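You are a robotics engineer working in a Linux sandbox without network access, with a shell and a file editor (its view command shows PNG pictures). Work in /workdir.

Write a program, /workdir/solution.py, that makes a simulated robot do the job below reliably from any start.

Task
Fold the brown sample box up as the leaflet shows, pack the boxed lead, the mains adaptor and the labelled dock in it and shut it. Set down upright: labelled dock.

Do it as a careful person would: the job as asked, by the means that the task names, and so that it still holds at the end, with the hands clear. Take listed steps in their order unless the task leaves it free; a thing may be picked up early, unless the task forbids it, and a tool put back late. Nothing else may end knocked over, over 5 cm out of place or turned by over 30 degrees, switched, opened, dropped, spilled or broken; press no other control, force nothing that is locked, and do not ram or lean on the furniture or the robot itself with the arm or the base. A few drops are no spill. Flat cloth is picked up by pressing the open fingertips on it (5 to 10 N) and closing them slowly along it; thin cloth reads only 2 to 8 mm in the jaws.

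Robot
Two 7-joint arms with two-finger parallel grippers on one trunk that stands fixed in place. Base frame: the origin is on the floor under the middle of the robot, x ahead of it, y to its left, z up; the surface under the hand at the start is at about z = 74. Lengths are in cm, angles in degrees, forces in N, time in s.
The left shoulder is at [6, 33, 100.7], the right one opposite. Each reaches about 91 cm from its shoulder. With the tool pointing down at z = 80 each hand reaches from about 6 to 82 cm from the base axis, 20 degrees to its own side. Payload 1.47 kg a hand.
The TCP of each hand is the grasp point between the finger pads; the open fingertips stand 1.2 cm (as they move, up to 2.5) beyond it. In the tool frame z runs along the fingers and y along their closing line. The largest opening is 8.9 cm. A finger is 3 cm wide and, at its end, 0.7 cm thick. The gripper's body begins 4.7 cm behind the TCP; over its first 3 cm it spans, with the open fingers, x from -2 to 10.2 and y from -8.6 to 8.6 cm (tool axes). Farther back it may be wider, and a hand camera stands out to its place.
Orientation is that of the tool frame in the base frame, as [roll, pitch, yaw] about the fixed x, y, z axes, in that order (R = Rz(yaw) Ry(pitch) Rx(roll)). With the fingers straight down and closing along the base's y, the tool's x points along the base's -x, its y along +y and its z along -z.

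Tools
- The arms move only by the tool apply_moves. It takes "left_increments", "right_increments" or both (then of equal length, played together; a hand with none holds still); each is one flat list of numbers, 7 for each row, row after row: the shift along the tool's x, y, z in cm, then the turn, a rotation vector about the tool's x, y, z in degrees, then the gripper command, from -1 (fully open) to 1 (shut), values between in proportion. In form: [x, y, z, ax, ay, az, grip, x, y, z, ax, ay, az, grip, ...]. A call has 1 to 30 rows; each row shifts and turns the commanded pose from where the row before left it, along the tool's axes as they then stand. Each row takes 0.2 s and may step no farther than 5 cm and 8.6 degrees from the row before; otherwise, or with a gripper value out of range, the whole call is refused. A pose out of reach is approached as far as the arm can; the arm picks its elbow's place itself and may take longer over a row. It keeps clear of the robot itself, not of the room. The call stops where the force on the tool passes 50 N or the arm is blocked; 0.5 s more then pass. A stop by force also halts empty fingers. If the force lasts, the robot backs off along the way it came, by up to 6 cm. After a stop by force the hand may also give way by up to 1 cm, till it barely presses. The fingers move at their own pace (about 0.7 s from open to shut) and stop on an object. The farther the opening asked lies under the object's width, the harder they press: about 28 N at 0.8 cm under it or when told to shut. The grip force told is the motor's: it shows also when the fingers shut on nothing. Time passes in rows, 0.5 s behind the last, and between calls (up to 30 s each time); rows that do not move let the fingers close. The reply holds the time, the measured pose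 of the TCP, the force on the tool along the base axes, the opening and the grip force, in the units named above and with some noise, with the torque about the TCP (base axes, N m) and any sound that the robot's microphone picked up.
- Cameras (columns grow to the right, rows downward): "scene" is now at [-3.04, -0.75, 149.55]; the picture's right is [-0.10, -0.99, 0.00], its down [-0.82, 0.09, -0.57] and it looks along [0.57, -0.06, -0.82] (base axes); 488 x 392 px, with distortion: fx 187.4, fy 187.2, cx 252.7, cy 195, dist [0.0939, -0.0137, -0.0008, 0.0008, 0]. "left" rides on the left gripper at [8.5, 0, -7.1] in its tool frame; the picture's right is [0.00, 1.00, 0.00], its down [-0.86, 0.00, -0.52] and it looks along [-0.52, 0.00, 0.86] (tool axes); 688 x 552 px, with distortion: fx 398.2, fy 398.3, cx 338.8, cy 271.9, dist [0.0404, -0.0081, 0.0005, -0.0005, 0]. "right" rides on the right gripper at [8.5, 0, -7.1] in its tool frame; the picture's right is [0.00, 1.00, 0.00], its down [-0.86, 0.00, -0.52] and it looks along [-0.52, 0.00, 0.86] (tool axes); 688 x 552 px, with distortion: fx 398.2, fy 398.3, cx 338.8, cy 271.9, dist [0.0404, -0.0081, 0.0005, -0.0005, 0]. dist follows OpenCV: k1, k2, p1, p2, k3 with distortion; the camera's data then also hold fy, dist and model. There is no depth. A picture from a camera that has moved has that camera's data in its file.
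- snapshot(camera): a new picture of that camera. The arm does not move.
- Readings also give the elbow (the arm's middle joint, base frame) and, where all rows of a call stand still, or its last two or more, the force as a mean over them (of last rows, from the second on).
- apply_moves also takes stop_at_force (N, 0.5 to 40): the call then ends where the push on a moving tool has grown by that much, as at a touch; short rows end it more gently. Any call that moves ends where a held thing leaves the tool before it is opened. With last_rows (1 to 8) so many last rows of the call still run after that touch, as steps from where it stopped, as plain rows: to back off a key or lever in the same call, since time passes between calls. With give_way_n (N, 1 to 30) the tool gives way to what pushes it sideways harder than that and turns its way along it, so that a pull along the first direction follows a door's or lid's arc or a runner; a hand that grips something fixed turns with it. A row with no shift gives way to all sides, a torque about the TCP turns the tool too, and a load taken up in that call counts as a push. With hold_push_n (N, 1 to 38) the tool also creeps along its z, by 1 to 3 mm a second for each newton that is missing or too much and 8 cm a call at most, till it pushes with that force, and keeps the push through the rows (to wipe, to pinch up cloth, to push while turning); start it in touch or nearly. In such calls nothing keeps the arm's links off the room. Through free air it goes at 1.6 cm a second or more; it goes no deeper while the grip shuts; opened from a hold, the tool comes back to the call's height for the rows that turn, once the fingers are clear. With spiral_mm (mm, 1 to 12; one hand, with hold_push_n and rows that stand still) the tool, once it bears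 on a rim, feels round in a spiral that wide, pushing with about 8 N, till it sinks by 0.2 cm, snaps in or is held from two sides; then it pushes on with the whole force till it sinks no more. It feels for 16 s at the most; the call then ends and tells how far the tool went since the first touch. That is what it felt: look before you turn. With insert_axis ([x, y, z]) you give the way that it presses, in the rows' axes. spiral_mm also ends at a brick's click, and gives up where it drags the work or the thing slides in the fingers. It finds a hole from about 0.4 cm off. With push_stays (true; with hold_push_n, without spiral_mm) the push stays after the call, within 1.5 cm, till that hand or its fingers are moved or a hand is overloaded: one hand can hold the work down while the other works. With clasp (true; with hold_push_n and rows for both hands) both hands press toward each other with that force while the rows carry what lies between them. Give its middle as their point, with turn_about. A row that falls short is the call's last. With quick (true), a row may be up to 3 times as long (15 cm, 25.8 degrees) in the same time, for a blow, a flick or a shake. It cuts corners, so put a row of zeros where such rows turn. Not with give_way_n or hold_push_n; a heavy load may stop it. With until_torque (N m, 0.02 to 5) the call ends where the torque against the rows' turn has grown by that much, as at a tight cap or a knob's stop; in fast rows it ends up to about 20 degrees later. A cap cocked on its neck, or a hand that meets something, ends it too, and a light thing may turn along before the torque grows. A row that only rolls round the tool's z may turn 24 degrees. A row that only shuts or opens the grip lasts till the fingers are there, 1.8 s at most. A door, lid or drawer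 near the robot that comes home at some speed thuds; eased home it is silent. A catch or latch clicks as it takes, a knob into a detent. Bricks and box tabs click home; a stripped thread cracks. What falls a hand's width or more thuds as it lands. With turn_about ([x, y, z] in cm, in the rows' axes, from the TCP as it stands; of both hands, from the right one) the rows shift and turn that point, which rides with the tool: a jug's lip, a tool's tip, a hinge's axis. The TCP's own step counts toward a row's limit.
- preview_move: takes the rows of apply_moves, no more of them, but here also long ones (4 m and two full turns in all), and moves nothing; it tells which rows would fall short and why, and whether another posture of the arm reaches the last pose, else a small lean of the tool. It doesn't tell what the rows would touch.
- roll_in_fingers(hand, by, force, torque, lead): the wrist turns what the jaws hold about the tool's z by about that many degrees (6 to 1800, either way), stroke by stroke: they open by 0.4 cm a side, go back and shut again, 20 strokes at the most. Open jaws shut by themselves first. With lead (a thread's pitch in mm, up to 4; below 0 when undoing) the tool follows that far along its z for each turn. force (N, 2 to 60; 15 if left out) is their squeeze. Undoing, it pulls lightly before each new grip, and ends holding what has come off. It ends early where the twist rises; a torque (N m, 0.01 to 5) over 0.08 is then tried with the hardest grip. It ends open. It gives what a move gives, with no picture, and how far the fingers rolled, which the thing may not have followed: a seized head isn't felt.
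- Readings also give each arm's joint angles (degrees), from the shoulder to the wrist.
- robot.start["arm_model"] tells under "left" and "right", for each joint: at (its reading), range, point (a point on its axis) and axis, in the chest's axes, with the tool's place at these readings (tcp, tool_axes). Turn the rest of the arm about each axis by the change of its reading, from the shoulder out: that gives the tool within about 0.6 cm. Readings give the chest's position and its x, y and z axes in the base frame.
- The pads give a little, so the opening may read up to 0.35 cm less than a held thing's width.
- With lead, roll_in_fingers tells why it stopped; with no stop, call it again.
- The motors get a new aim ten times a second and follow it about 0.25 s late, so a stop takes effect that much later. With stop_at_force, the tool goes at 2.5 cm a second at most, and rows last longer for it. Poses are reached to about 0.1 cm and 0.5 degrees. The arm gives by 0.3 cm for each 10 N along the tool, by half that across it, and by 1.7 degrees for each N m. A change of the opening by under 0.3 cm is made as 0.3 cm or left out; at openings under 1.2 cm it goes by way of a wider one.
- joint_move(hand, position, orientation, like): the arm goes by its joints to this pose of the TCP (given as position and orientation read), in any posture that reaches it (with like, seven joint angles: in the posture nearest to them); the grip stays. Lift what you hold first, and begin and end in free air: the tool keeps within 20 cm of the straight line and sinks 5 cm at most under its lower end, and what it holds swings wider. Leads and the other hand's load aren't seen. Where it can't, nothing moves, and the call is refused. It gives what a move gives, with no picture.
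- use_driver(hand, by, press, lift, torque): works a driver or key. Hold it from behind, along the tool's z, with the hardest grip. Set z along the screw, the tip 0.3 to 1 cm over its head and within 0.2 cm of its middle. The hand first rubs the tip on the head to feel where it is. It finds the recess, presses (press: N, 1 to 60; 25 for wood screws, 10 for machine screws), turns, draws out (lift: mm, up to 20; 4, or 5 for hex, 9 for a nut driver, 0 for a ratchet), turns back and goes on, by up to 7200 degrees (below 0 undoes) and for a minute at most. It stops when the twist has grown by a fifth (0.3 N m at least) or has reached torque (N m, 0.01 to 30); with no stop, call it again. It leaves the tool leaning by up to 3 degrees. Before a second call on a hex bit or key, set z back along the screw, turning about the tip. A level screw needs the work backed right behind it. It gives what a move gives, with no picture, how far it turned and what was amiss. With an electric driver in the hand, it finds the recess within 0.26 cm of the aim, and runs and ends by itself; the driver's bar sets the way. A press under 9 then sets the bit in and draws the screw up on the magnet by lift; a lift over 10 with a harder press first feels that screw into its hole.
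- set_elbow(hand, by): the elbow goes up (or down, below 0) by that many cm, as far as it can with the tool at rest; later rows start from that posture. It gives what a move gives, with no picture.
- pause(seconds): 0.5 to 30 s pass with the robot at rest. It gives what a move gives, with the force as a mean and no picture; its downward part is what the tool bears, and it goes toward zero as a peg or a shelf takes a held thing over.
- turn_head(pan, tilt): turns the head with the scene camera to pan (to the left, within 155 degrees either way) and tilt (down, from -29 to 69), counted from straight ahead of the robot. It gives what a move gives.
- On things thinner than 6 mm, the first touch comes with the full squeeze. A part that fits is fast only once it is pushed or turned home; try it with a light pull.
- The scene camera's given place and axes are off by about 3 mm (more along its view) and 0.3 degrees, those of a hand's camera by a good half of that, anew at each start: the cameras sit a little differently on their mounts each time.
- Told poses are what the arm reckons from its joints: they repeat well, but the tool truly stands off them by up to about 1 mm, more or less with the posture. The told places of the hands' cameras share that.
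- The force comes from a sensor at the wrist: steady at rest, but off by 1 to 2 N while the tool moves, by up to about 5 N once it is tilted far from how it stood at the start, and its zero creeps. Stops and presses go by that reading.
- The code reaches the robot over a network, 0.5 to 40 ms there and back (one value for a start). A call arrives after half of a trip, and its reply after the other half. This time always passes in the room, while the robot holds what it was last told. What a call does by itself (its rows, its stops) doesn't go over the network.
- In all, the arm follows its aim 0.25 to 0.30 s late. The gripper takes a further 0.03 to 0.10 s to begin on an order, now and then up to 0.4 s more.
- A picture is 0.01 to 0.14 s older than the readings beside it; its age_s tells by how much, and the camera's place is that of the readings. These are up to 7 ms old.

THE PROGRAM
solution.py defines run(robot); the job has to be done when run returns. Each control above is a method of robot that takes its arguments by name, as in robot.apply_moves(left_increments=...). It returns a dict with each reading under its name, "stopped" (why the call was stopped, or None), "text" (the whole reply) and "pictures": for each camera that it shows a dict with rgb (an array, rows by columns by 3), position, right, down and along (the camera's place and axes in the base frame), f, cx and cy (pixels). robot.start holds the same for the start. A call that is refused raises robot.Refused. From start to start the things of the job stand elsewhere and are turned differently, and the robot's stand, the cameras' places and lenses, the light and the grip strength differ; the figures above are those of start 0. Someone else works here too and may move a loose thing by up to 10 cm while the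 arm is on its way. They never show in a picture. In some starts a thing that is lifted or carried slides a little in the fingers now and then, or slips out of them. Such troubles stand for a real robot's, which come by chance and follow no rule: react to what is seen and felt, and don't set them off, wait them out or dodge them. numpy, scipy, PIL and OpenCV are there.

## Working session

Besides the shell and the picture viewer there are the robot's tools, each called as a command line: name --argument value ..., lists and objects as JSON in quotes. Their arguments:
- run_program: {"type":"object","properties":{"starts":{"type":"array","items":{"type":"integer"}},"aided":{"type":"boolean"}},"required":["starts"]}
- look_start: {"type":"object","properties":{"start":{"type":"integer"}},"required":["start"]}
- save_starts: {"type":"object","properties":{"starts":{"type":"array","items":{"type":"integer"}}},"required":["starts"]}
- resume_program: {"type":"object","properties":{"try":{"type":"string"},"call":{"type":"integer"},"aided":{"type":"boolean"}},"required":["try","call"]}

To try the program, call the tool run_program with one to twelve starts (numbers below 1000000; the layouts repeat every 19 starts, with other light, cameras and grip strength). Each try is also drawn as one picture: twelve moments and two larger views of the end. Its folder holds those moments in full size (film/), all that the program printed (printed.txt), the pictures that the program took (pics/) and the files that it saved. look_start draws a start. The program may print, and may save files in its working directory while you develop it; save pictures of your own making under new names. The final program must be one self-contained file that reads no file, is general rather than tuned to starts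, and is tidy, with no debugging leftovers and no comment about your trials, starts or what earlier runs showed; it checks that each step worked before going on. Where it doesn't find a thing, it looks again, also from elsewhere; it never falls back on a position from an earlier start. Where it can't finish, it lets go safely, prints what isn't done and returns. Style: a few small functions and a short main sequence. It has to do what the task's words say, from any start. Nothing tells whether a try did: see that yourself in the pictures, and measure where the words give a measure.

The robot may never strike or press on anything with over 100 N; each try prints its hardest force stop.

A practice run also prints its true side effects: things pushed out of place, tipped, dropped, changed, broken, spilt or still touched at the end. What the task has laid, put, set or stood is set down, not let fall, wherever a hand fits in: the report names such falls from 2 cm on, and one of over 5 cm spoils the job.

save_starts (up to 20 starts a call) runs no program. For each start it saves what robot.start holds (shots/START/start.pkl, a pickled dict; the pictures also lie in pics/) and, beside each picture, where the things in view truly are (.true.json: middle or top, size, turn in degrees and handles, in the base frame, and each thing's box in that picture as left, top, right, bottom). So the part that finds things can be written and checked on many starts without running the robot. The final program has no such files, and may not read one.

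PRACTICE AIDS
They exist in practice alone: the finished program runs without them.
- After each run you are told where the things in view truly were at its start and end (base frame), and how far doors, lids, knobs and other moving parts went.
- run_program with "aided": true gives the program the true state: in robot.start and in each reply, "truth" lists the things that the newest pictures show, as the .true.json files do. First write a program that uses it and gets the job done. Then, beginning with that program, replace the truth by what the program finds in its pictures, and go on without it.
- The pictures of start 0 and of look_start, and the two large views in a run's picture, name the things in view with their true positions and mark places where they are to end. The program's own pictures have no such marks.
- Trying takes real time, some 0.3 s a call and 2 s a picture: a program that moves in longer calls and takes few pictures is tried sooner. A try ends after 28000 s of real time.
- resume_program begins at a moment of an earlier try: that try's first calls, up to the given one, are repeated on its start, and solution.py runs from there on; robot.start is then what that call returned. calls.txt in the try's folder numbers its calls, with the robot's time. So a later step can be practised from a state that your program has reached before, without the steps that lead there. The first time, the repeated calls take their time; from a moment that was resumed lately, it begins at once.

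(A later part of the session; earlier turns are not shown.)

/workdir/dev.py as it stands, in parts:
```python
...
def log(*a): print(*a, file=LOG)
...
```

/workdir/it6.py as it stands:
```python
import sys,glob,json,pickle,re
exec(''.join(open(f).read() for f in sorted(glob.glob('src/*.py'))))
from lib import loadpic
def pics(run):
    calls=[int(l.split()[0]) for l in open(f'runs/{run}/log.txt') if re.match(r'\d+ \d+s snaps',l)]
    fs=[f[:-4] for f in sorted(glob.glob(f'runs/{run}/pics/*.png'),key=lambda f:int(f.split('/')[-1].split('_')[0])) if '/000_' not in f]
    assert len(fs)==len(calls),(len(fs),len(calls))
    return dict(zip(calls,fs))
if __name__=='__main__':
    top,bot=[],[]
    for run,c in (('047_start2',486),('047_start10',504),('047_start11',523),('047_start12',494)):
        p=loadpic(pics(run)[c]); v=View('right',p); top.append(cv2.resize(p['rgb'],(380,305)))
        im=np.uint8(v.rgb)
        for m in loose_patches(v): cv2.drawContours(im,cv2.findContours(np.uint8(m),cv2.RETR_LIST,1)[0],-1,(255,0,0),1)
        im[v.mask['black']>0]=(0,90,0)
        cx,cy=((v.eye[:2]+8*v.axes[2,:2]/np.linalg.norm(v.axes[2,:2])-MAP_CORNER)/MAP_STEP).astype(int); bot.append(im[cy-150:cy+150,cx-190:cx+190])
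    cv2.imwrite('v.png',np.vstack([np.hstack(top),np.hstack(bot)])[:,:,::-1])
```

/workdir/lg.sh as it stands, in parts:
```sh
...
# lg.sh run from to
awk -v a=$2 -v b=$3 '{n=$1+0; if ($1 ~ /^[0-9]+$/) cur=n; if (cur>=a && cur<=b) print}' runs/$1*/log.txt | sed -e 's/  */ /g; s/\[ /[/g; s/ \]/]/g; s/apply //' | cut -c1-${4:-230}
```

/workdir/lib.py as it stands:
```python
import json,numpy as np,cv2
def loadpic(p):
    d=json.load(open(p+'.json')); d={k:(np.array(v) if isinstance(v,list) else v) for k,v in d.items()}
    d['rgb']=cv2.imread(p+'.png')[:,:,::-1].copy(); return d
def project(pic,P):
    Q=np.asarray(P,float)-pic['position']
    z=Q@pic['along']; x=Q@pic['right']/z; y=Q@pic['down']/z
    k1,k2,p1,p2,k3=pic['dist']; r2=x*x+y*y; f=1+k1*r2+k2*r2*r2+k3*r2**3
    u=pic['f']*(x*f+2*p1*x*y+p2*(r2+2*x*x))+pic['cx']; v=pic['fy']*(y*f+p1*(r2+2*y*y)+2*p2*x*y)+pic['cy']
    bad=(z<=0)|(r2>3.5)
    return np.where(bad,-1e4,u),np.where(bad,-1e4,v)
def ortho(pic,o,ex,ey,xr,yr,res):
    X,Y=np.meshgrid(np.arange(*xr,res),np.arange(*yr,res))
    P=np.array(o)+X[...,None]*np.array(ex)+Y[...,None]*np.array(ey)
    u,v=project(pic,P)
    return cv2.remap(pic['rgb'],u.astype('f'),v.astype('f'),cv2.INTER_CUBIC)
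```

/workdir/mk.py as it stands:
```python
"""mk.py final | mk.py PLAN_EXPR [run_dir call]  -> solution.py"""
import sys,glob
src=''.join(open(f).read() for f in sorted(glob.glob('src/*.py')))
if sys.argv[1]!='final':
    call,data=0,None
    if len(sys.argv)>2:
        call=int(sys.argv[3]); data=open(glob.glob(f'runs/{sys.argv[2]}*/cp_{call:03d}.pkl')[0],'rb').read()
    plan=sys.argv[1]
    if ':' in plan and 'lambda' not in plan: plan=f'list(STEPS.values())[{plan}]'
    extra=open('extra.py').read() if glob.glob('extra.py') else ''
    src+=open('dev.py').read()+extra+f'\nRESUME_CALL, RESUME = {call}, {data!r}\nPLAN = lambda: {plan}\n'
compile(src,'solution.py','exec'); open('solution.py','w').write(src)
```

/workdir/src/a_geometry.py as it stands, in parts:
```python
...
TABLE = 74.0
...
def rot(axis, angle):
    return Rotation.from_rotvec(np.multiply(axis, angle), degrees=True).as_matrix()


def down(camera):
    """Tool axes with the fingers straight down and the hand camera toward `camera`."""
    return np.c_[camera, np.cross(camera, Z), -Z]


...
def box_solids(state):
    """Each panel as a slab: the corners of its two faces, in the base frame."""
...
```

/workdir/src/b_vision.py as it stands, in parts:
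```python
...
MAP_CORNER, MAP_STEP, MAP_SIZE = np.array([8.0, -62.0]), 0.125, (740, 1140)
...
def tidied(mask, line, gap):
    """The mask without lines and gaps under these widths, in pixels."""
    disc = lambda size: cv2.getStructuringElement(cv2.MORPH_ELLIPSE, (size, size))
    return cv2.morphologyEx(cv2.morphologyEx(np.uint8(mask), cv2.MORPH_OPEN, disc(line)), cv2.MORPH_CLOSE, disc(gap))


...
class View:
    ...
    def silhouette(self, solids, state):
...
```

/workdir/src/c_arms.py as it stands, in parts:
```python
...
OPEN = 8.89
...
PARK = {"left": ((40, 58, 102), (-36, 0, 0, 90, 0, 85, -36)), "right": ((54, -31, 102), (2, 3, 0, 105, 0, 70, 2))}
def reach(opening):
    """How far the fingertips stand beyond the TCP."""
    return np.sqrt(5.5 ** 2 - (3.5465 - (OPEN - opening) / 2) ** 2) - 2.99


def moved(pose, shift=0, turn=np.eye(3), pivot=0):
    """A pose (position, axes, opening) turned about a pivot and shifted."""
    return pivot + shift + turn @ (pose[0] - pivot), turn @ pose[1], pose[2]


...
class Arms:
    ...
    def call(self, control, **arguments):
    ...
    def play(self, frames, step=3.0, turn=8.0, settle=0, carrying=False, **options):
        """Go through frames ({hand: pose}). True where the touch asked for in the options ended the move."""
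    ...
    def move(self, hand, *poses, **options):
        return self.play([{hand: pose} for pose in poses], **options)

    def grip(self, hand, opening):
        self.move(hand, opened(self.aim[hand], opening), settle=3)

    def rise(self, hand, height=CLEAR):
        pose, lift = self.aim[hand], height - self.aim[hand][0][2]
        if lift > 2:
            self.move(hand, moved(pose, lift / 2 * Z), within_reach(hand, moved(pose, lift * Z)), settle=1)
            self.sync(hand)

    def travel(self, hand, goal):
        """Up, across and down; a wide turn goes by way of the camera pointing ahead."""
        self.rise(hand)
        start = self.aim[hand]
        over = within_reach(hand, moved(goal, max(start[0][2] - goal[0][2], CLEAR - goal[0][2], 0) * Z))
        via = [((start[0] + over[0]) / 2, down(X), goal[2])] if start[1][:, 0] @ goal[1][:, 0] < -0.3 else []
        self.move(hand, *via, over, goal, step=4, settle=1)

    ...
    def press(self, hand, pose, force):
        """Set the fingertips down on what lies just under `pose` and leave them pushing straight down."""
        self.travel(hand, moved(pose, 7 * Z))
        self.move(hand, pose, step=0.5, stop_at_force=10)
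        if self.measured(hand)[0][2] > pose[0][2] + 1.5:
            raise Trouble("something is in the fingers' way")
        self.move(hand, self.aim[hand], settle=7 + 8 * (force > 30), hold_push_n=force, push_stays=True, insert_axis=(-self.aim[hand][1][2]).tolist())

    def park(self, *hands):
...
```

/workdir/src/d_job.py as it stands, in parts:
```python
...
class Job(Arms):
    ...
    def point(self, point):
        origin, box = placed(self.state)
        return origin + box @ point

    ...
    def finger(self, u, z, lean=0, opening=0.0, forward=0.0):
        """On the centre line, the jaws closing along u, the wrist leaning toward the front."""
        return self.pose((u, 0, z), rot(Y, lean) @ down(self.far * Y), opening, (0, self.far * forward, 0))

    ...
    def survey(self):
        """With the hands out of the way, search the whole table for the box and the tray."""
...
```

View /workdir/v.png

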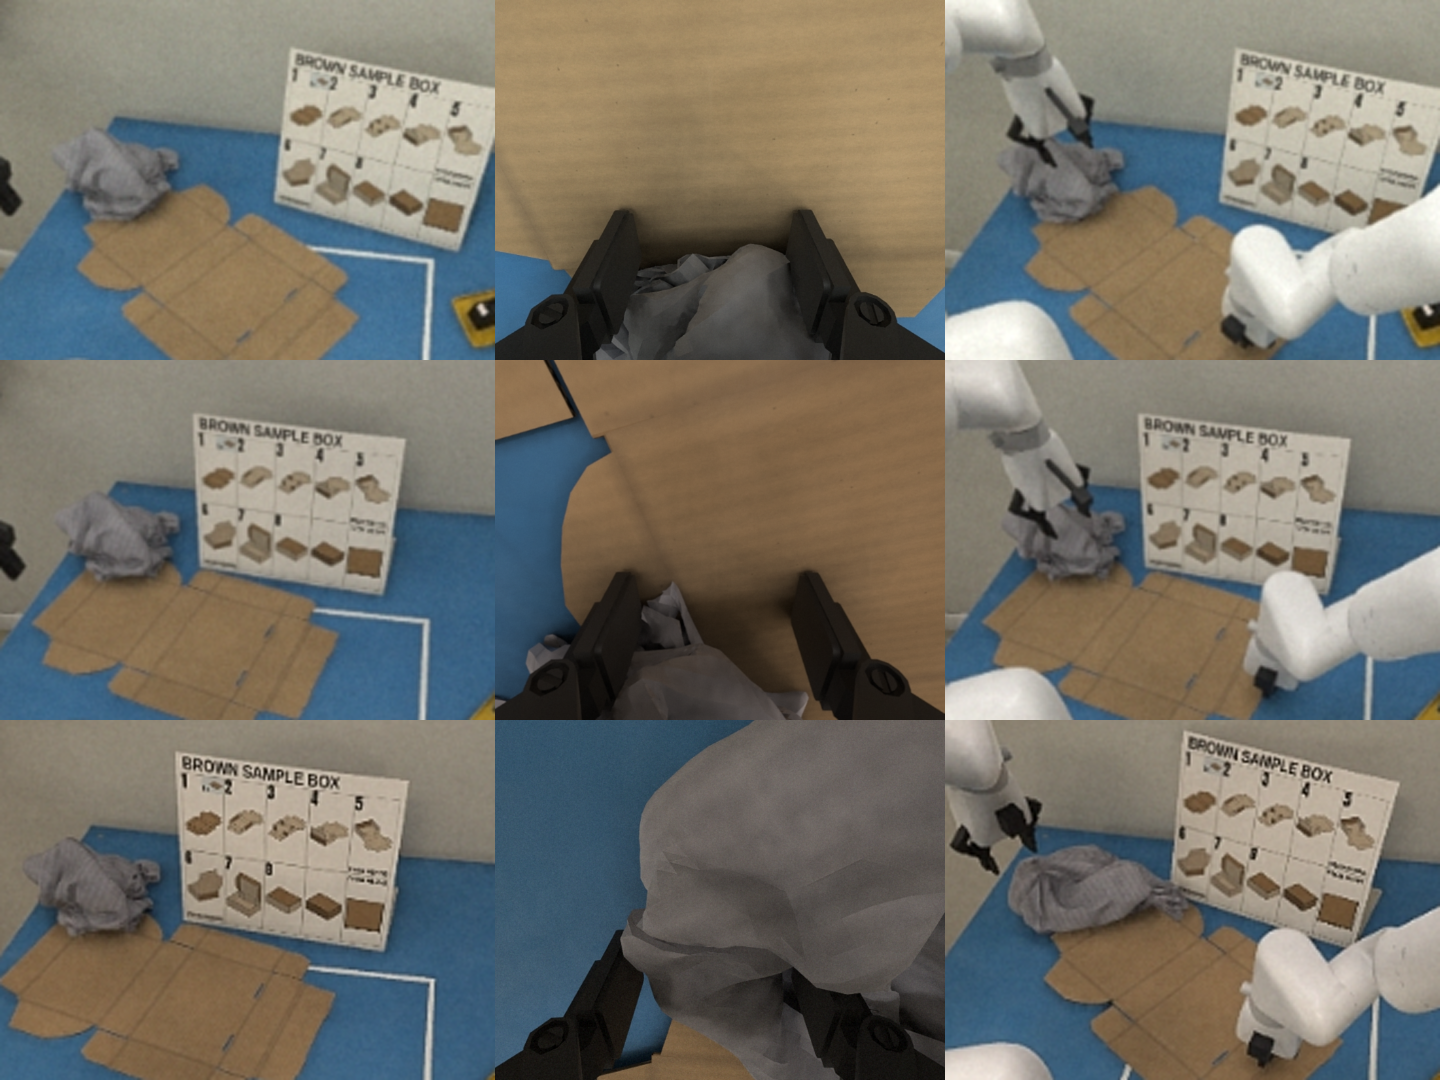

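```bash
cd /workdir
cat > extra.py <<'E'

def shirt_test(job):
    n = int(os.getcwd().split("start")[-1])
    def end():
        job.rise("left"); job.view("scene"); job.call("turn_head", pan=30, tilt=45); job.view("scene")
    if n % 19 == 5:
        job.park("left"); job.grip("left", 0)
        if n == 5:
            job.press("left", (np.array([72.5, 52.8, TABLE + 3]), down(-Y), 0.0), 5)
            job.move("left", moved(job.aim["left"], -7.5 * Y), step=0.7, hold_push_n=5)
        else:
            job.grip("left", 6)
            p = (np.array([72, 62, TABLE + 7.5]), rot(Y, -15) @ down(X), 6)
            job.travel("left", p); job.grip("left", 0)
            job.move("left", moved(job.aim["left"], 2 * Z), moved(job.aim["left"], -7 * X + 2 * Z), moved(job.aim["left"], -7 * X - 1 * Z), step=1)
            job.grip("left", 5)
        return end()
    job.survey()
    view = job.view("scene"); state = job.state
    card = view.silhouette(box_solids(state), state)
    covered = tidied(card * (view.mask["cool"] > view.mask["mat"]), 19, 1)
    covered[:, :int((40 - MAP_CORNER[0]) / MAP_STEP)] = 0
    pts = np.argwhere(covered)[:, ::-1] * MAP_STEP + MAP_CORNER
    mid = pts.mean(0); grip = job.point((12, 0, 0))[:2]
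    d = (grip - mid) / np.linalg.norm(grip - mid)
    front = mid + d * ((pts - mid) @ d).max()
    log("covered", len(pts) * MAP_STEP ** 2, mid, "d", d, "front", front, "depth", np.ptp(pts @ d), "width", np.ptp(pts @ (d[1], -d[0])))
    D = np.r_[d, 0]
    pinch = n < 30 or n % 19 == 9
    at = lambda s, z, w: (np.array([*(front + s * d), TABLE + z + reach(w)]), down(D), w)
    job.travel("left", at(-2.5, 10, OPEN) if pinch else at(2, 4, 5))
    job.grip("right", 0)
    job.travel("right", job.finger(12, 2, 6))
    job.move("right", job.finger(12, -0.5, 6), step=0.3, settle=1)
    if pinch:
        job.move("left", at(-2.5, 1.3, OPEN), step=0.5, stop_at_force=5)
        z = job.aim["left"][0][2] - TABLE - reach(OPEN)
        job.move("left", *[at(-2.5, z + 0.2, w) for w in (7.5, 6, 4.5, 3, 1.5, 0, 0, 0, 0)])
    else:
        job.move("left", at(2, 0.6, 5), step=0.3, stop_at_force=2)
        job.move("left", moved(job.aim["left"], 0.15 * Z))
    job.view("left")
    for k in range(5):
        job.move("left", moved(job.aim["left"], -3.5 * D), step=0.6, settle=1)
        job.play([{h: moved(job.aim[h], 3.5 * D) for h in PARK}], step=0.7, settle=1)
    job.view("left")
    if pinch: job.grip("left", 4)
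    end()
E
python3 mk.py '[shirt_test]'
```

```text
(no output)
```

run_program --starts '[5,24,6,44,66]' --aided true

```text
start 5: the program ran to its end; ended at 21 s after 11 calls; force stops 0; side effects: none; picture: runs/057_start5/film.png
truly, at the start (base frame, cm): brown sample box middle [42.7, 27.3, 74.1], turned 170.0 degrees; boxed lead middle [48.0, -22.5, 75.4], turned -30.0 degrees; brown sample box inside top [42.7, 27.1, 74.3], turned 170.0 degrees; mains adaptor middle [43.7, -29.5, 75.7], turned -35.0 degrees; labelled dock middle [39.2, -36.8, 76.8], turned -28.0 degrees; brown sample box back wall middle [40.8, 15.6, 74.1], turned to -0.0 degrees (shut 90.0, open 0.0); brown sample box left back ear middle [55.0, 13.8, 74.1], turned to 0.0 degrees (shut 90.0, open 0.0); brown sample box left side middle [56.8, 24.9, 74.1], turned to 0.0 degrees (shut 90.0, open 0.0); yellow tray middle [43.7, -29.5, 74.6], turned -32.0 degrees; brown sample box lid middle [38.9, 4.5, 74.1], turned to 0.0 degrees (shut 90.0, open 0.0); brown sample box front wall middle [44.7, 38.9, 74.1], turned to -0.0 degrees (shut 90.0, open 0.0); brown sample box right back ear middle [26.8, 18.5, 74.1], turned to 0.0 degrees (shut 90.0, open 0.0); brown sample box left lid wing middle [51.8, 1.9, 74.1], turned to 0.0 degrees (shut 90.0, open 0.0); brown sample box left front ear middle [58.7, 36.0, 74.1], turned to -0.0 degrees (shut 90.0, open 0.0); brown sample box right side middle [28.6, 29.6, 74.1], turned to 0.0 degrees (shut 90.0, open 0.0); brown sample box wall top middle [45.3, 42.4, 74.1], turned to -0.0 degrees (shut 90.0, open 0.0)
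truly, at the end (base frame, cm): brown sample box middle [42.7, 27.3, 74.1], turned 170.0 degrees; boxed lead middle [48.0, -22.5, 75.4], turned -30.0 degrees; brown sample box inside top [42.7, 27.1, 74.3], turned 170.0 degrees; mains adaptor middle [43.7, -29.5, 75.7], turned -35.0 degrees; labelled dock middle [39.2, -36.8, 76.8], turned -28.0 degrees; grey t-shirt middle [72.8, 60.6, 78.0], its own corners (two of the hem, then the upper outer ends) [[73.9, 45.7, 74.2], [70.8, 61.9, 74.2], [85.7, 53.7, 75.3], [66.6, 54.6, 74.1]], the middle of its top edge [75.9, 72.6, 74.4], 13% lying open; brown sample box left front ear middle [58.7, 36.0, 74.1], turned to -0.0 degrees (shut 90.0, open 0.0); brown sample box left side middle [56.8, 24.9, 74.1], turned to 0.0 degrees (shut 90.0, open 0.0); brown sample box inner wall middle [45.8, 45.8, 74.1], turned to -0.0 degrees (shut 90.0, open 0.0); brown sample box wall top middle [45.3, 42.4, 74.1], turned to -0.0 degrees (shut 90.0, open 0.0); yellow tray middle [43.7, -29.5, 74.6], turned -32.0 degrees; brown sample box front wall middle [44.7, 38.9, 74.1], turned to -0.0 degrees (shut 90.0, open 0.0); brown sample box lid flap middle [37.1, -6.2, 74.1], turned to -0.0 degrees (shut 90.0, open 0.0); brown sample box left back ear middle [55.0, 13.8, 74.1], turned to 0.0 degrees (shut 90.0, open 0.0); brown sample box left lid wing middle [51.8, 1.9, 74.1], turned to 0.0 degrees (shut 90.0, open 0.0); brown sample box lid middle [38.9, 4.5, 74.1], turned to 0.0 degrees (shut 90.0, open 0.0)
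truly, parts that move: brown sample box back wall turns from 90 (shut) to 0 (open) degrees: -0 at the start, -0 to -0 on the way, -0 at the end; brown sample box left back ear turns from 90 (shut) to 0 (open) degrees: 0 at the start, 0 to 0 on the way, 0 at the end; brown sample box left side turns from 90 (shut) to 0 (open) degrees: 0 at the start, 0 to 0 on the way, 0 at the end; brown sample box lid turns from 90 (shut) to 0 (open) degrees: 0 at the start, 0 to 0 on the way, 0 at the end; brown sample box front wall turns from 90 (shut) to 0 (open) degrees: -0 at the start, -0 to -0 on the way, -0 at the end; brown sample box right back ear turns from 90 (shut) to 0 (open) degrees: 0 at the start, 0 to 0 on the way, 0 at the end; brown sample box left lid wing turns from 90 (shut) to 0 (open) degrees: 0 at the start, 0 to 0 on the way, 0 at the end; brown sample box left front ear turns from 90 (shut) to 0 (open) degrees: -0 at the start, -0 to -0 on the way, -0 at the end
DONE
t=21 calls=11 (50.0,22.0,0.0) err(7.3,-5.3,-80.0) tilt 0/0

start 24: the program ran to its end; ended at 21 s after 12 calls; force stops 0; side effects: none; picture: runs/057_start24/film.png
truly, at the start (base frame, cm): brown sample box middle [42.7, 27.2, 74.1], turned 170.0 degrees; boxed lead middle [48.0, -22.6, 75.4], turned -30.0 degrees; brown sample box inside top [42.7, 27.1, 74.3], turned 170.0 degrees; mains adaptor middle [43.7, -29.6, 75.7], turned -35.0 degrees; labelled dock middle [39.2, -36.8, 76.8], turned -28.0 degrees; brown sample box left side middle [56.9, 24.9, 74.1], turned to 0.0 degrees (shut 90.0, open 0.0); brown sample box left front ear middle [58.7, 36.0, 74.1], turned to -0.0 degrees (shut 90.0, open 0.0); yellow tray middle [43.7, -29.6, 74.6],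 turned -32.0 degrees; brown sample box left back ear middle [55.0, 13.8, 74.1], turned to 0.0 degrees (shut 90.0, open 0.0); brown sample box front wall middle [44.7, 38.9, 74.1], turned to -0.0 degrees (shut 90.0, open 0.0); brown sample box wall top middle [45.3, 42.3, 74.1], turned to -0.0 degrees (shut 90.0, open 0.0); brown sample box inner wall middle [45.8, 45.7, 74.1], turned to -0.0 degrees (shut 90.0, open 0.0); brown sample box back wall middle [40.8, 15.6, 74.1], turned to -0.0 degrees (shut 90.0, open 0.0); brown sample box lid flap middle [37.1, -6.3, 74.1], turned to -0.0 degrees (shut 90.0, open 0.0); box leaflet middle [80.5, 2.1, 87.3], turned -93.0 degrees; brown sample box left lid wing middle [51.8, 1.9, 74.1], turned to 0.0 degrees (shut 90.0, open 0.0)
truly, at the end (base frame, cm): brown sample box middle [42.7, 27.2, 74.1], turned 170.0 degrees; boxed lead middle [48.0, -22.6, 75.4], turned -30.0 degrees; brown sample box inside top [42.7, 27.1, 74.3], turned 170.0 degrees; mains adaptor middle [43.7, -29.6, 75.7], turned -35.0 degrees; labelled dock middle [39.2, -36.8, 76.8], turned -28.0 degrees; grey t-shirt middle [70.9, 61.8, 77.3], its own corners (two of the hem, then the upper outer ends) [[73.5, 52.2, 74.2], [70.6, 62.8, 74.2], [86.0, 54.6, 75.2], [66.9, 54.8, 74.1]], the middle of its top edge [75.9, 72.7, 74.4], 14% lying open; yellow tray middle [43.7, -29.6, 74.6], turned -32.0 degrees; brown sample box inner wall middle [45.8, 45.7, 74.1], turned to -0.0 degrees (shut 90.0, open 0.0); brown sample box left front ear middle [58.7, 36.0, 74.1], turned to -0.0 degrees (shut 90.0, open 0.0); brown sample box wall top middle [45.3, 42.3, 74.1], turned to -0.0 degrees (shut 90.0, open 0.0); brown sample box lid flap middle [37.1, -6.3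, 74.1], turned to -0.0 degrees (shut 90.0, open 0.0); brown sample box front wall middle [44.7, 38.9, 74.1], turned to -0.0 degrees (shut 90.0, open 0.0); brown sample box left lid wing middle [51.8, 1.9, 74.1], turned to 0.0 degrees (shut 90.0, open 0.0); polishing cloth middle [74.4, -37.8, 76.2], its own corners [[74.2, -35.5, 74.3], [64.8, -38.6, 74.1], [76.6, -34.5, 79.1], [85.9, -39.0, 74.1]], 19% lying open; brown sample box lid middle [38.9, 4.4, 74.1], turned to 0.0 degrees (shut 90.0, open 0.0); brown sample box left side middle [56.9, 24.9, 74.1], turned to 0.0 degrees (shut 90.0, open 0.0)
truly, parts that move: brown sample box left side turns from 90 (shut) to 0 (open) degrees: 0 at the start, 0 to 0 on the way, 0 at the end; brown sample box left front ear turns from 90 (shut) to 0 (open) degrees: -0 at the start, -0 to -0 on the way, -0 at the end; brown sample box left back ear turns from 90 (shut) to 0 (open) degrees: 0 at the start, 0 to 0 on the way, 0 at the end; brown sample box front wall turns from 90 (shut) to 0 (open) degrees: -0 at the start, -0 to -0 on the way, -0 at the end; brown sample box wall top turns from 90 (shut) to 0 (open) degrees: -0 at the start, -0 to -0 on the way, -0 at the end; brown sample box inner wall turns from 90 (shut) to 0 (open) degrees: -0 at the start, -0 to -0 on the way, -0 at the end; brown sample box back wall turns from 90 (shut) to 0 (open) degrees: -0 at the start, -0 to -0 on the way, -0 at the end; brown sample box lid flap turns from 90 (shut) to 0 (open) degrees: -0 at the start, -0 to -0 on the way, -0 at the end
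DONE
t=21 calls=12 (50.0,22.0,0.0) err(7.3,-5.2,-80.0) tilt 0/0

start 6: the program ran to its end; ended at 56 s after 29 calls; force stops 0; side effects: none; picture: runs/057_start6/film.png
truly, at the start (base frame, cm): brown sample box middle [48.8, 29.3, 74.2], turned -31.0 degrees; boxed lead middle [55.9, -33.7, 75.4], turned -156.0 degrees; brown sample box inside top [48.9, 29.4, 74.3], turned -31.0 degrees; mains adaptor middle [52.8, -26.1, 75.7], turned -161.0 degrees; labelled dock middle [49.5, -18.2, 76.8], turned -154.0 degrees; yellow tray middle [52.8, -26.1, 74.6], turned -158.0 degrees; brown sample box front wall middle [42.7, 19.2, 74.2], turned to 0.0 degrees (shut 90.0, open 0.0); brown sample box wall top middle [40.8, 16.2, 74.2], turned to -0.0 degrees (shut 90.0, open 0.0); brown sample box inner wall middle [39.1, 13.3, 74.2], turned to -0.0 degrees (shut 90.0, open 0.0); brown sample box left front ear middle [30.8, 27.1, 74.2], turned to 0.0 degrees (shut 90.0, open 0.0); brown sample box right front ear middle [55.2, 12.2, 74.2], turned to 0.0 degrees (shut 90.0, open 0.0); brown sample box left side middle [36.6, 36.7, 74.2], turned to 0.0 degrees (shut 90.0, open 0.0); brown sample box right side middle [61.0, 21.8, 74.2], turned to -0.0 degrees (shut 90.0, open 0.0); brown sample box back wall middle [55.0, 39.4, 74.2], turned to 0.6 degrees (shut 90.0, open 0.0); polishing cloth middle [74.4, -37.8, 76.2], its own corners [[74.2, -35.4, 74.3], [64.8, -38.6, 74.1], [76.6, -34.5, 79.1], [85.9, -39.0, 74.1]], 19% lying open; brown sample box left back ear middle [42.5, 46.3, 74.2], turned to 0.0 degrees (shut 90.0, open 0.0)
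truly, at the end (base frame, cm): brown sample box middle [46.5, 25.9, 74.2], turned -30.0 degrees; brown sample box inside top [46.6, 26.0, 74.3], turned -30.0 degrees; brown sample box inner wall middle [37.0, 9.7, 74.2], turned to -0.0 degrees (shut 90.0, open 0.0); brown sample box wall top middle [38.7, 12.7, 74.2], turned to -0.0 degrees (shut 90.0, open 0.0); brown sample box front wall middle [40.5, 15.7, 74.2], turned to 0.0 degrees (shut 90.0, open 0.0); grey t-shirt middle [72.3, 61.9, 77.4], its own corners (two of the hem, then the upper outer ends) [[72.7, 49.3, 74.2], [71.2, 62.2, 74.2], [86.7, 55.8, 75.5], [64.6, 52.5, 74.1]], the middle of its top edge [75.8, 73.6, 74.3], 14% lying open; brown sample box lid flap middle [63.7, 55.2, 74.6], turned to -2.0 degrees (shut 90.0, open 0.0); brown sample box left front ear middle [28.4, 23.4, 74.2], turned to 0.2 degrees (shut 90.0, open 0.0); brown sample box right front ear middle [53.1, 8.9, 74.2], turned to 0.2 degrees (shut 90.0, open 0.0); brown sample box lid middle [58.2, 45.8, 74.4], turned to 0.7 degrees (shut 90.0, open 0.0); brown sample box right lid wing middle [69.7, 39.5, 74.5], turned to -0.0 degrees (shut 90.0, open 0.0); brown sample box left lid wing middle [47.1, 52.8, 74.5], turned to -0.0 degrees (shut 90.0, open 0.0); brown sample box left side middle [34.1, 33.2, 74.2], turned to 0.0 degrees (shut 90.0, open 0.0); brown sample box right side middle [58.8, 18.6, 74.2], turned to 0.0 degrees (shut 90.0, open 0.0); brown sample box back wall middle [52.5, 36.1, 74.2], turned to 0.8 degrees (shut 90.0, open 0.0); brown sample box right back ear middle [64.5, 28.4, 74.2], turned to 0.0 degrees (shut 90.0, open 0.0)
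truly, parts that move: brown sample box front wall turns from 90 (shut) to 0 (open) degrees: 0 at the start, 0 to 0.2 on the way, 0 at the end; brown sample box wall top turns from 90 (shut) to 0 (open) degrees: -0 at the start, -0 to -0 on the way, -0 at the end; brown sample box inner wall turns from 90 (shut) to 0 (open) degrees: -0 at the start, -0 to -0 on the way, -0 at the end; brown sample box left front ear turns from 90 (shut) to 0 (open) degrees: 0 at the start, 0 to 0.2 on the way, 0.2 at the end; brown sample box right front ear turns from 90 (shut) to 0 (open) degrees: 0 at the start, 0 to 0.2 on the way, 0.2 at the end; brown sample box left side turns from 90 (shut) to 0 (open) degrees: 0 at the start, 0 to 0 on the way, 0 at the end; brown sample box right side turns from 90 (shut) to 0 (open) degrees: -0 at the start, -0 to -0 on the way, 0 at the end; brown sample box back wall turns from 90 (shut) to 0 (open) degrees: 0.6 at the start, 0.6 to 0.8 on the way, 0.8 at the end
DONE
t=56 calls=29 (48.8,29.2,-121.6) err(2.3,3.3,-1.6) tilt 0/0 fl=0/-2

start 44: the program ran to its end; ended at 50 s after 28 calls; force stops 0; side effects: none; picture: runs/057_start44/film.png
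truly, at the start (base frame, cm): brown sample box middle [48.8, 29.3, 74.2], turned -31.0 degrees; boxed lead middle [55.9, -33.7, 75.4], turned -156.0 degrees; brown sample box inside top [48.9, 29.4, 74.3], turned -31.0 degrees; mains adaptor middle [52.8, -26.1, 75.7], turned -161.0 degrees; labelled dock middle [49.5, -18.2, 76.8], turned -154.0 degrees; brown sample box front wall middle [42.7, 19.2, 74.2], turned to 0.0 degrees (shut 90.0, open 0.0); brown sample box wall top middle [40.8, 16.2, 74.2], turned to -0.0 degrees (shut 90.0, open 0.0); brown sample box inner wall middle [39.1, 13.3, 74.2], turned to -0.0 degrees (shut 90.0, open 0.0); yellow tray middle [52.8, -26.1, 74.6], turned -158.0 degrees; brown sample box left front ear middle [30.8, 27.1, 74.2], turned to 0.0 degrees (shut 90.0, open 0.0); brown sample box left side middle [36.6, 36.7, 74.2], turned to 0.0 degrees (shut 90.0, open 0.0); brown sample box right front ear middle [55.2, 12.2, 74.2], turned to 0.0 degrees (shut 90.0, open 0.0); brown sample box right side middle [61.0, 21.8, 74.2], turned to -0.0 degrees (shut 90.0, open 0.0); brown sample box back wall middle [55.0, 39.4, 74.2], turned to 0.6 degrees (shut 90.0, open 0.0); brown sample box left back ear middle [42.5, 46.3, 74.2], turned to 0.0 degrees (shut 90.0, open 0.0); brown sample box right back ear middle [66.9, 31.4, 74.2], turned to 0.0 degrees (shut 90.0, open 0.0)
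truly, at the end (base frame, cm): brown sample box middle [47.6, 27.8, 74.2], turned -31.0 degrees; brown sample box inside top [47.7, 27.9, 74.3], turned -31.0 degrees; brown sample box inner wall middle [37.8, 11.8, 74.2], turned to -0.0 degrees (shut 90.0, open 0.0); brown sample box wall top middle [39.6, 14.7, 74.2], turned to -0.0 degrees (shut 90.0, open 0.0); brown sample box front wall middle [41.4, 17.7, 74.2], turned to 0.0 degrees (shut 90.0, open 0.0); brown sample box lid flap middle [65.3, 56.7, 74.7], turned to -1.2 degrees (shut 90.0, open 0.0); grey t-shirt middle [73.2, 62.7, 78.0], its own corners (two of the hem, then the upper outer ends) [[73.1, 50.9, 74.2], [71.0, 63.2, 74.2], [85.8, 54.1, 75.4], [66.0, 53.5, 74.1]], the middle of its top edge [76.1, 72.8, 74.4], 13% lying open; brown sample box lid middle [59.7, 47.5, 74.4], turned to 0.6 degrees (shut 90.0, open 0.0); brown sample box left front ear middle [29.5, 25.6, 74.2], turned to 0.2 degrees (shut 90.0, open 0.0); brown sample box right lid wing middle [71.1, 40.9, 74.4], turned to -0.0 degrees (shut 90.0, open 0.0); brown sample box right front ear middle [53.9, 10.7, 74.2], turned to 0.2 degrees (shut 90.0, open 0.0); brown sample box left lid wing middle [48.6, 54.7, 74.4], turned to -0.0 degrees (shut 90.0, open 0.0); brown sample box back wall middle [53.8, 37.8, 74.2], turned to 0.8 degrees (shut 90.0, open 0.0); brown sample box left side middle [35.4, 35.2, 74.2], turned to 0.0 degrees (shut 90.0, open 0.0); brown sample box right back ear middle [65.7, 29.9, 74.2], turned to 0.0 degrees (shut 90.0, open 0.0); brown sample box right side middle [59.8, 20.3, 74.2], turned to 0.0 degrees (shut 90.0, open 0.0)
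truly, parts that move: brown sample box front wall turns from 90 (shut) to 0 (open) degrees: 0 at the start, 0 to 0.2 on the way, 0 at the end; brown sample box wall top turns from 90 (shut) to 0 (open) degrees: -0 at the start, -0.1 to -0 on the way, -0 at the end; brown sample box inner wall turns from 90 (shut) to 0 (open) degrees: -0 at the start, -0 to 0.1 on the way, -0 at the end; brown sample box left front ear turns from 90 (shut) to 0 (open) degrees: 0 at the start, 0 to 0.2 on the way, 0.2 at the end; brown sample box left side turns from 90 (shut) to 0 (open) degrees: 0 at the start, 0 to 0 on the way, 0 at the end; brown sample box right front ear turns from 90 (shut) to 0 (open) degrees: 0 at the start, 0 to 0.2 on the way, 0.2 at the end; brown sample box right side turns from 90 (shut) to 0 (open) degrees: -0 at the start, -0 to -0 on the way, 0 at the end; brown sample box back wall turns from 90 (shut) to 0 (open) degrees: 0.6 at the start, 0.6 to 0.9 on the way, 0.8 at the end
DONE
t=50 calls=28 (48.5,30.2,-121.4) err(0.9,2.4,-0.4) tilt 0/0

start 66: the program ran to its end; ended at 56 s after 29 calls; force stops 0; side effects: staff tee was pushed out of place; sample box inner is still touched; picture: runs/057_start66/film.png
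truly, at the start (base frame, cm): brown sample box middle [50.9, 33.8, 74.3], turned -13.0 degrees; boxed lead middle [42.1, -24.3, 75.4], turned -124.0 degrees; brown sample box inside top [50.9, 33.9, 74.4], turned -13.0 degrees; mains adaptor middle [35.5, -19.5, 75.7], turned -129.0 degrees; labelled dock middle [28.6, -14.5, 76.8], turned -122.0 degrees; brown sample box front wall middle [48.3, 22.2, 74.3], turned to 0.1 degrees (shut 90.0, open 0.0); brown sample box wall top middle [47.5, 18.8, 74.3], turned to -0.0 degrees (shut 90.0, open 0.0); yellow tray middle [35.5, -19.5, 74.6], turned -126.0 degrees; brown sample box inner wall middle [46.8, 15.5, 74.3], turned to -0.0 degrees (shut 90.0, open 0.0); brown sample box left front ear middle [34.4, 25.9, 74.2], turned to 0.1 degrees (shut 90.0, open 0.0); brown sample box right front ear middle [62.3, 19.6, 74.4], turned to -0.0 degrees (shut 90.0, open 0.0); brown sample box left side middle [36.9, 36.9, 74.2], turned to 1.1 degrees (shut 90.0, open 0.0); brown sample box right side middle [64.8, 30.6, 74.4], turned to -0.1 degrees (shut 90.0, open 0.0); brown sample box back wall middle [53.5, 45.3, 74.3], turned to 0.8 degrees (shut 90.0, open 0.0); brown sample box left back ear middle [39.4, 47.9, 74.2], turned to 0.8 degrees (shut 90.0, open 0.0); box leaflet middle [79.5, 22.6, 87.3], turned -94.0 degrees
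truly, at the end (base frame, cm): brown sample box middle [56.4, 17.7, 74.3], turned -40.0 degrees; boxed lead middle [42.1, -24.3, 75.4], turned -124.0 degrees; brown sample box inside top [56.5, 17.9, 74.5], turned -40.0 degrees; mains adaptor middle [35.5, -19.5, 75.7], turned -129.0 degrees; labelled dock middle [28.6, -14.5, 76.8], turned -122.0 degrees; brown sample box inner wall middle [44.4, 3.4, 74.1], turned to 0.1 degrees (shut 90.0, open 0.0); brown sample box wall top middle [46.6, 6.0, 74.1], turned to 0.0 degrees (shut 90.0, open 0.0); brown sample box front wall middle [48.8, 8.7, 74.2], turned to 0.9 degrees (shut 90.0, open 0.0); brown sample box left front ear middle [38.2, 18.3, 74.2], turned to 1.1 degrees (shut 90.0, open 0.0); brown sample box left side middle [45.4, 26.9, 74.4], turned to 0.9 degrees (shut 90.0, open 0.0); brown sample box left lid wing middle [61.4, 44.2, 75.1], turned to 0.2 degrees (shut 90.0, open 0.0); grey t-shirt middle [82.4, 48.4, 76.5], its own corners (two of the hem, then the upper outer ends) [[89.4, 27.8, 76.0], [89.1, 41.6, 75.4], [99.3, 51.8, 74.8], [80.3, 28.5, 74.3]], the middle of its top edge [89.3, 59.5, 74.1], 22% lying open; yellow tray middle [35.5, -19.5, 74.6], turned -126.0 degrees; brown sample box right side middle [67.4, 8.6, 74.3], turned to 0.5 degrees (shut 90.0, open 0.0); brown sample box lid middle [71.2, 35.5, 75.0], turned to 0.3 degrees (shut 90.0, open 0.0); brown sample box left back ear middle [52.7, 35.6, 74.6], turned to 0.7 degrees (shut 90.0, open 0.0)
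truly, parts that move: brown sample box front wall turns from 90 (shut) to 0 (open) degrees: 0.1 at the start, 0.1 to 2.5 on the way, 0.9 at the end; brown sample box wall top turns from 90 (shut) to 0 (open) degrees: -0 at the start, -0.2 to 0.2 on the way, 0 at the end; brown sample box inner wall turns from 90 (shut) to 0 (open) degrees: -0 at the start, -0 to 0.3 on the way, 0.1 at the end; brown sample box left front ear turns from 90 (shut) to 0 (open) degrees: 0.1 at the start, 0.1 to 2.3 on the way, 1.1 at the end; brown sample box right front ear turns from 90 (shut) to 0 (open) degrees: -0 at the start, -0 to 1.9 on the way, 0.8 at the end; brown sample box left side turns from 90 (shut) to 0 (open) degrees: 1.1 at the start, 0.9 to 1.4 on the way, 0.9 at the end; brown sample box right side turns from 90 (shut) to 0 (open) degrees: -0.1 at the start, -0.1 to 0.8 on the way, 0.5 at the end; brown sample box back wall turns from 90 (shut) to 0 (open) degrees: 0.8 at the start, -1 to 0.8 on the way, -0 at the end
DONE
t=56 calls=29 (50.8,34.3,-102.4) err(-5.6,16.6,27.6) tilt 0/1 w+=0/-2 e-+=0/3
```

```bash
cd /workdir; for s in 6 44 66; do echo "--- $s"; grep -v "^shirt\|== CP\|snaps\|/workdir\|turn_\|swing\|##" runs/057_start$s/log.txt | sed -e 's/  */ /g; s/\[ /[/g; s/ \]/]/g; s/apply //; s/ q\[.*e\[[^]]*\]//; s/shirt_test//; s/STOP.*/STOP/' | cut -c1-200 | tail -n +5; done; python3 - <<'E'
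exec(open('it6.py').read().split("if __name__")[0])
rows=[]
for s in (6,44,66):
    P=pics(f'057_start{s}'); k=sorted(P)
    a=cv2.resize(loadpic(P[k[2]])['rgb'],(400,320))
    b=cv2.resize(loadpic(P[k[3]])['rgb'],(400,320))
    c=cv2.resize(loadpic(P[k[4]])['rgb'][60:220,100:360],(520,320),interpolation=cv2.INTER_CUBIC)
    rows.append(np.hstack([a,b,c]))
cv2.imwrite('v.png',np.vstack(rows)[:,:,::-1])
E
```

```text
--- 6
8 21s travel< r[42.3 18.8 78.5] F[-0.4 0.2 0.4] w0.0/23 
9 24s  r[42.4 18.9 76.7] F[-3. -4.7 12.5] w0.0/22 
10 28s  l[69.2 56.8 78.3] F[-0.3 -0.3 3.8] w8.9/0 {fl=-4 t-shirt[72.4 61.7 77.5 0. 0.]} STOP
11 31s  l[69.1 56.9 80.] F[-1.5 0.5 3.5] w1.5/28 
13 33s  l[71.1 59.6 79.8] F[-1.2 -1.5 1.6] w1.4/27 {t-shirt[73.9 63.5 77.5 0. 0.]} 
14 35s  l[69.1 56.8 79.8] F[0.9 1.5 1.3] w1.4/27 r[40.5 16.1 76.8] F[0. 1. 2.8] w0.0/22 {box[47.7 27.8 74.2 -31. 0.] t-shirt[72.6 61.8 77.5 0. 0.]} 
15 37s  l[71.2 59.6 79.7] F[-1.1 -1.9 1.1] w1.4/26 {fl=-2 t-shirt[73.7 63.2 77.4 0. 0.]} 
16 39s  l[69.1 56.8 79.8] F[0.7 0.9 1.] w1.4/26 r[38.5 13.2 76.8] F[1. 1.7 3.4] w0.0/22 {box[47. 26.8 74.2 -31. 0.] t-shirt[72.5 61.7 77.4 0. 0.]} 
17 41s  l[71.1 59.6 79.8] F[-1.2 -2.4 1.1] w1.4/27 {t-shirt[73.4 63. 77.4 0. 0.]} 
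18 43s  l[69.2 56.8 79.8] F[0.4 0.8 0.3] w1.4/26 r[36.5 10.4 76.8] F[0.7 1.9 3.7] w0.0/22 {box[46.6 26.1 74.2 -31. 0.] t-shirt[72.3 61.6 77.4 0. 0.]} 
19 45s  l[71.1 59.5 79.8] F[-1.4 -2.5 1.2] w1.4/26 {t-shirt[73.2 62.8 77.4 0. 0.]} 
20 46s  l[69.2 56.8 79.7] F[0.5 0.8 0.2] w1.4/26 r[34.5 7.6 76.8] F[1.2 1.6 4.7] w0.0/22 {box[46.1 25.5 74.2 -31. 0.] t-shirt[72.2 61.5 77.4 0. 0.]} 
21 48s  l[71.1 59.5 79.7] F[-1.8 -2.8 0.9] w1.4/26 {t-shirt[73. 62.7 77.4 0. 0.]} 
22 50s  l[69.1 56.8 79.7] F[0.6 1.1 0.6] w1.4/26 r[32.5 4.7 76.5] F[-0.2 0.2 0.2] w0.0/22 {t-shirt[72.2 61.7 77.4 0. 0.]} 
24 52s grip< l[69.1 56.8 79.7] F[0.2 0.4 0.1] w4.0/0 
25 54s rise<end< l[69.1 56.7 91.9] F[0. 0.2 0.1] w4.0/0 
--- 44
8 21s travel< r[42.1 19.8 78.5] F[0. 0. -0.2] w0.0/22 
9 24s  r[42.1 19.8 76.7] F[-2.2 -3.6 9.9] w0.0/22 
10 26s  l[66.3 54. 78.4] F[-0.2 -0.2 1.6] w5.0/0 STOP
11 27s  l[66.2 53.9 78.5] F[-0.2 -0.1 0.9] w5.0/0 
13 29s  l[68.3 56.8 78.5] F[-1.2 -1.3 0.9] w5.0/0 {fl=-1 t-shirt[73.3 62.8 78.1 0. 0.]} 
14 31s  l[66.2 54. 78.4] F[0.1 0.1 0.1] w5.0/0 r[40.1 17. 76.8] F[1.4 0.7 2.2] w0.0/23 {t-shirt[72.9 62.3 78.1 0. 0.]} 
15 33s  l[68.3 56.8 78.5] F[-0.6 -1. 0.2] w5.0/0 {t-shirt[73.4 63. 78.1 0. 0.]} 
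16 35s  l[66.3 54. 78.5] F[-0.1 -0.1 0.1] w5.0/0 r[38.1 14.2 76.7] F[1.3 1.3 2.6] w0.0/22 {box[48.2 28.5 74.2 -31. 0.]} 
17 37s  l[68.3 56.8 78.5] F[-0.6 -0.9 0.1] w5.0/0 
18 39s  l[66.2 53.9 78.5] F[-0.2 0.1 -0.1] w5.0/0 r[36.1 11.4 76.7] F[1.8 1.5 3.4] w0.0/22 {box[47.8 28.1 74.2 -32. 0.] t-shirt[73.1 62.5 78. 0. 0.]} 
19 41s  l[68.3 56.7 78.5] F[-0.6 -0.9 0.1] w5.0/0 {t-shirt[73.4 63. 78. 0. 0.]} 
20 43s  l[66.3 54. 78.5] F[-0.1 0. -0.1] w5.0/0 r[34. 8.5 76.5] F[0.3 0. -0.5] w0.0/23 {box[47.5 27.7 74.2 -32. 0.]} 
21 45s  l[68.2 56.7 78.5] F[-0.6 -1. -0.1] w5.0/0 
22 46s  l[66.2 53.9 78.5] F[-0.1 0. 0.] w5.0/0 r[32. 5.7 76.5] F[0.4 0.1 -0.3] w0.0/22 
24 49s rise<end< l[66.2 53.8 92.] F[-0.2 0.3 0.] w5.0/0 
--- 66
8 21s travel< r[48.2 22.2 78.4] F[-0.2 -0.5 0.] w0.0/23 {e+-=1} 
9 24s  r[48.3 22.4 76.7] F[-2.1 -3.4 9.9] w0.0/22 {fr=2 ba=-1 li=-1 e++=2 e+-=2} 
10 28s  l[66.8 57. 77.] F[-0.6 0.4 2.4] w8.9/0 {fr=1 t-shirt[81. 56.3 77.3 0. 0.]} STOP
11 31s  l[66.6 57. 78.3] F[0.5 -0.5 1.5] w0.2/28 {ba=-0 t-shirt[80.4 56.5 77.2 0. 0.]} 
13 33s  l[68.3 60.1 78.4] F[-0.4 -0.8 0.7] w0.2/28 {t-shirt[80.7 57. 77.3 0. 0.]} 
14 35s  l[66.8 56.8 78.4] F[1.9 -1.6 0.5] w0.2/28 r[46.8 19.3 76.8] F[-0.8 -2.5 5.9] w0.0/23 {fr=2 box[59.8 23.7 74.6 -46. 3.] t-shirt[83.7 49.9 77. 0. 0.]} 
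15 38s  l[68.2 60.1 78.3] F[1.2 -1.7 0.1] w0.2/28 {fr=1 li=0 box[59.2 23.8 74.4 -44. 1.] t-shirt[83.9 51.2 76.9 0. 0.]} 
16 39s  l[66.7 56.9 78.4] F[2.1 -2.4 0.] w0.2/27 r[45.1 16.2 76.8] F[-0.4 0.1 3.9] w0.0/23 {box[58.4 21.3 74.3 -45. 1.] t-shirt[83.4 49.1 76.7 0. 0.]} 
17 41s  l[68.3 60. 78.4] F[0.2 -1.1 0.5] w0.2/28 {box[58.1 22.3 74.3 -42. 1.] t-shirt[83.2 50.5 76.8 0. 0.]} 
18 43s  l[66.7 56.8 78.3] F[2.2 -2.3 0.5] w0.2/28 r[43.5 13.2 76.8] F[-0.5 -0.8 5.8] w0.0/23 {e++=1 box[58. 19.8 74.4 -44. 1.] t-shirt[83.2 48.6 76.7 0. 0.]} 
19 45s  l[68.3 60. 78.3] F[0.8 -1.5 0.5] w0.2/28 {fl=-1 box[57.8 20.7 74.4 -41. 1.] t-shirt[83.1 49.9 76.7 0. 0.]} 
20 47s  l[66.7 57. 78.3] F[0.2 0.1 0.6] w0.2/28 r[41.8 10.2 76.8] F[1. 1.4 4.2] w0.0/22 {box[56.7 19.1 74.3 -40. 1.] t-shirt[82.3 49.1 76.5 0. 0.]} 
21 49s  l[68.2 60. 78.3] F[0.2 -1.4 0.1] w0.2/28 {t-shirt[82.4 49.9 76.6 0. 0.]} 
22 50s  l[66.6 56.9 78.3] F[0.8 -0.9 0.5] w0.2/28 r[40.2 7.1 76.8] F[1.7 1.9 4.5] w0.0/22 {box[56.5 17.7 74.4 -40. 1.] t-shirt[82.3 48.5 76.6 0. 0.]} 
24 52s grip< l[66.6 56.9 78.3] F[0.3 -0.3 0.2] w4.0/0 
25 54s rise<end< l[66.7 56.8 91.9] F[0.1 0.2 0.] w4.0/0 
```

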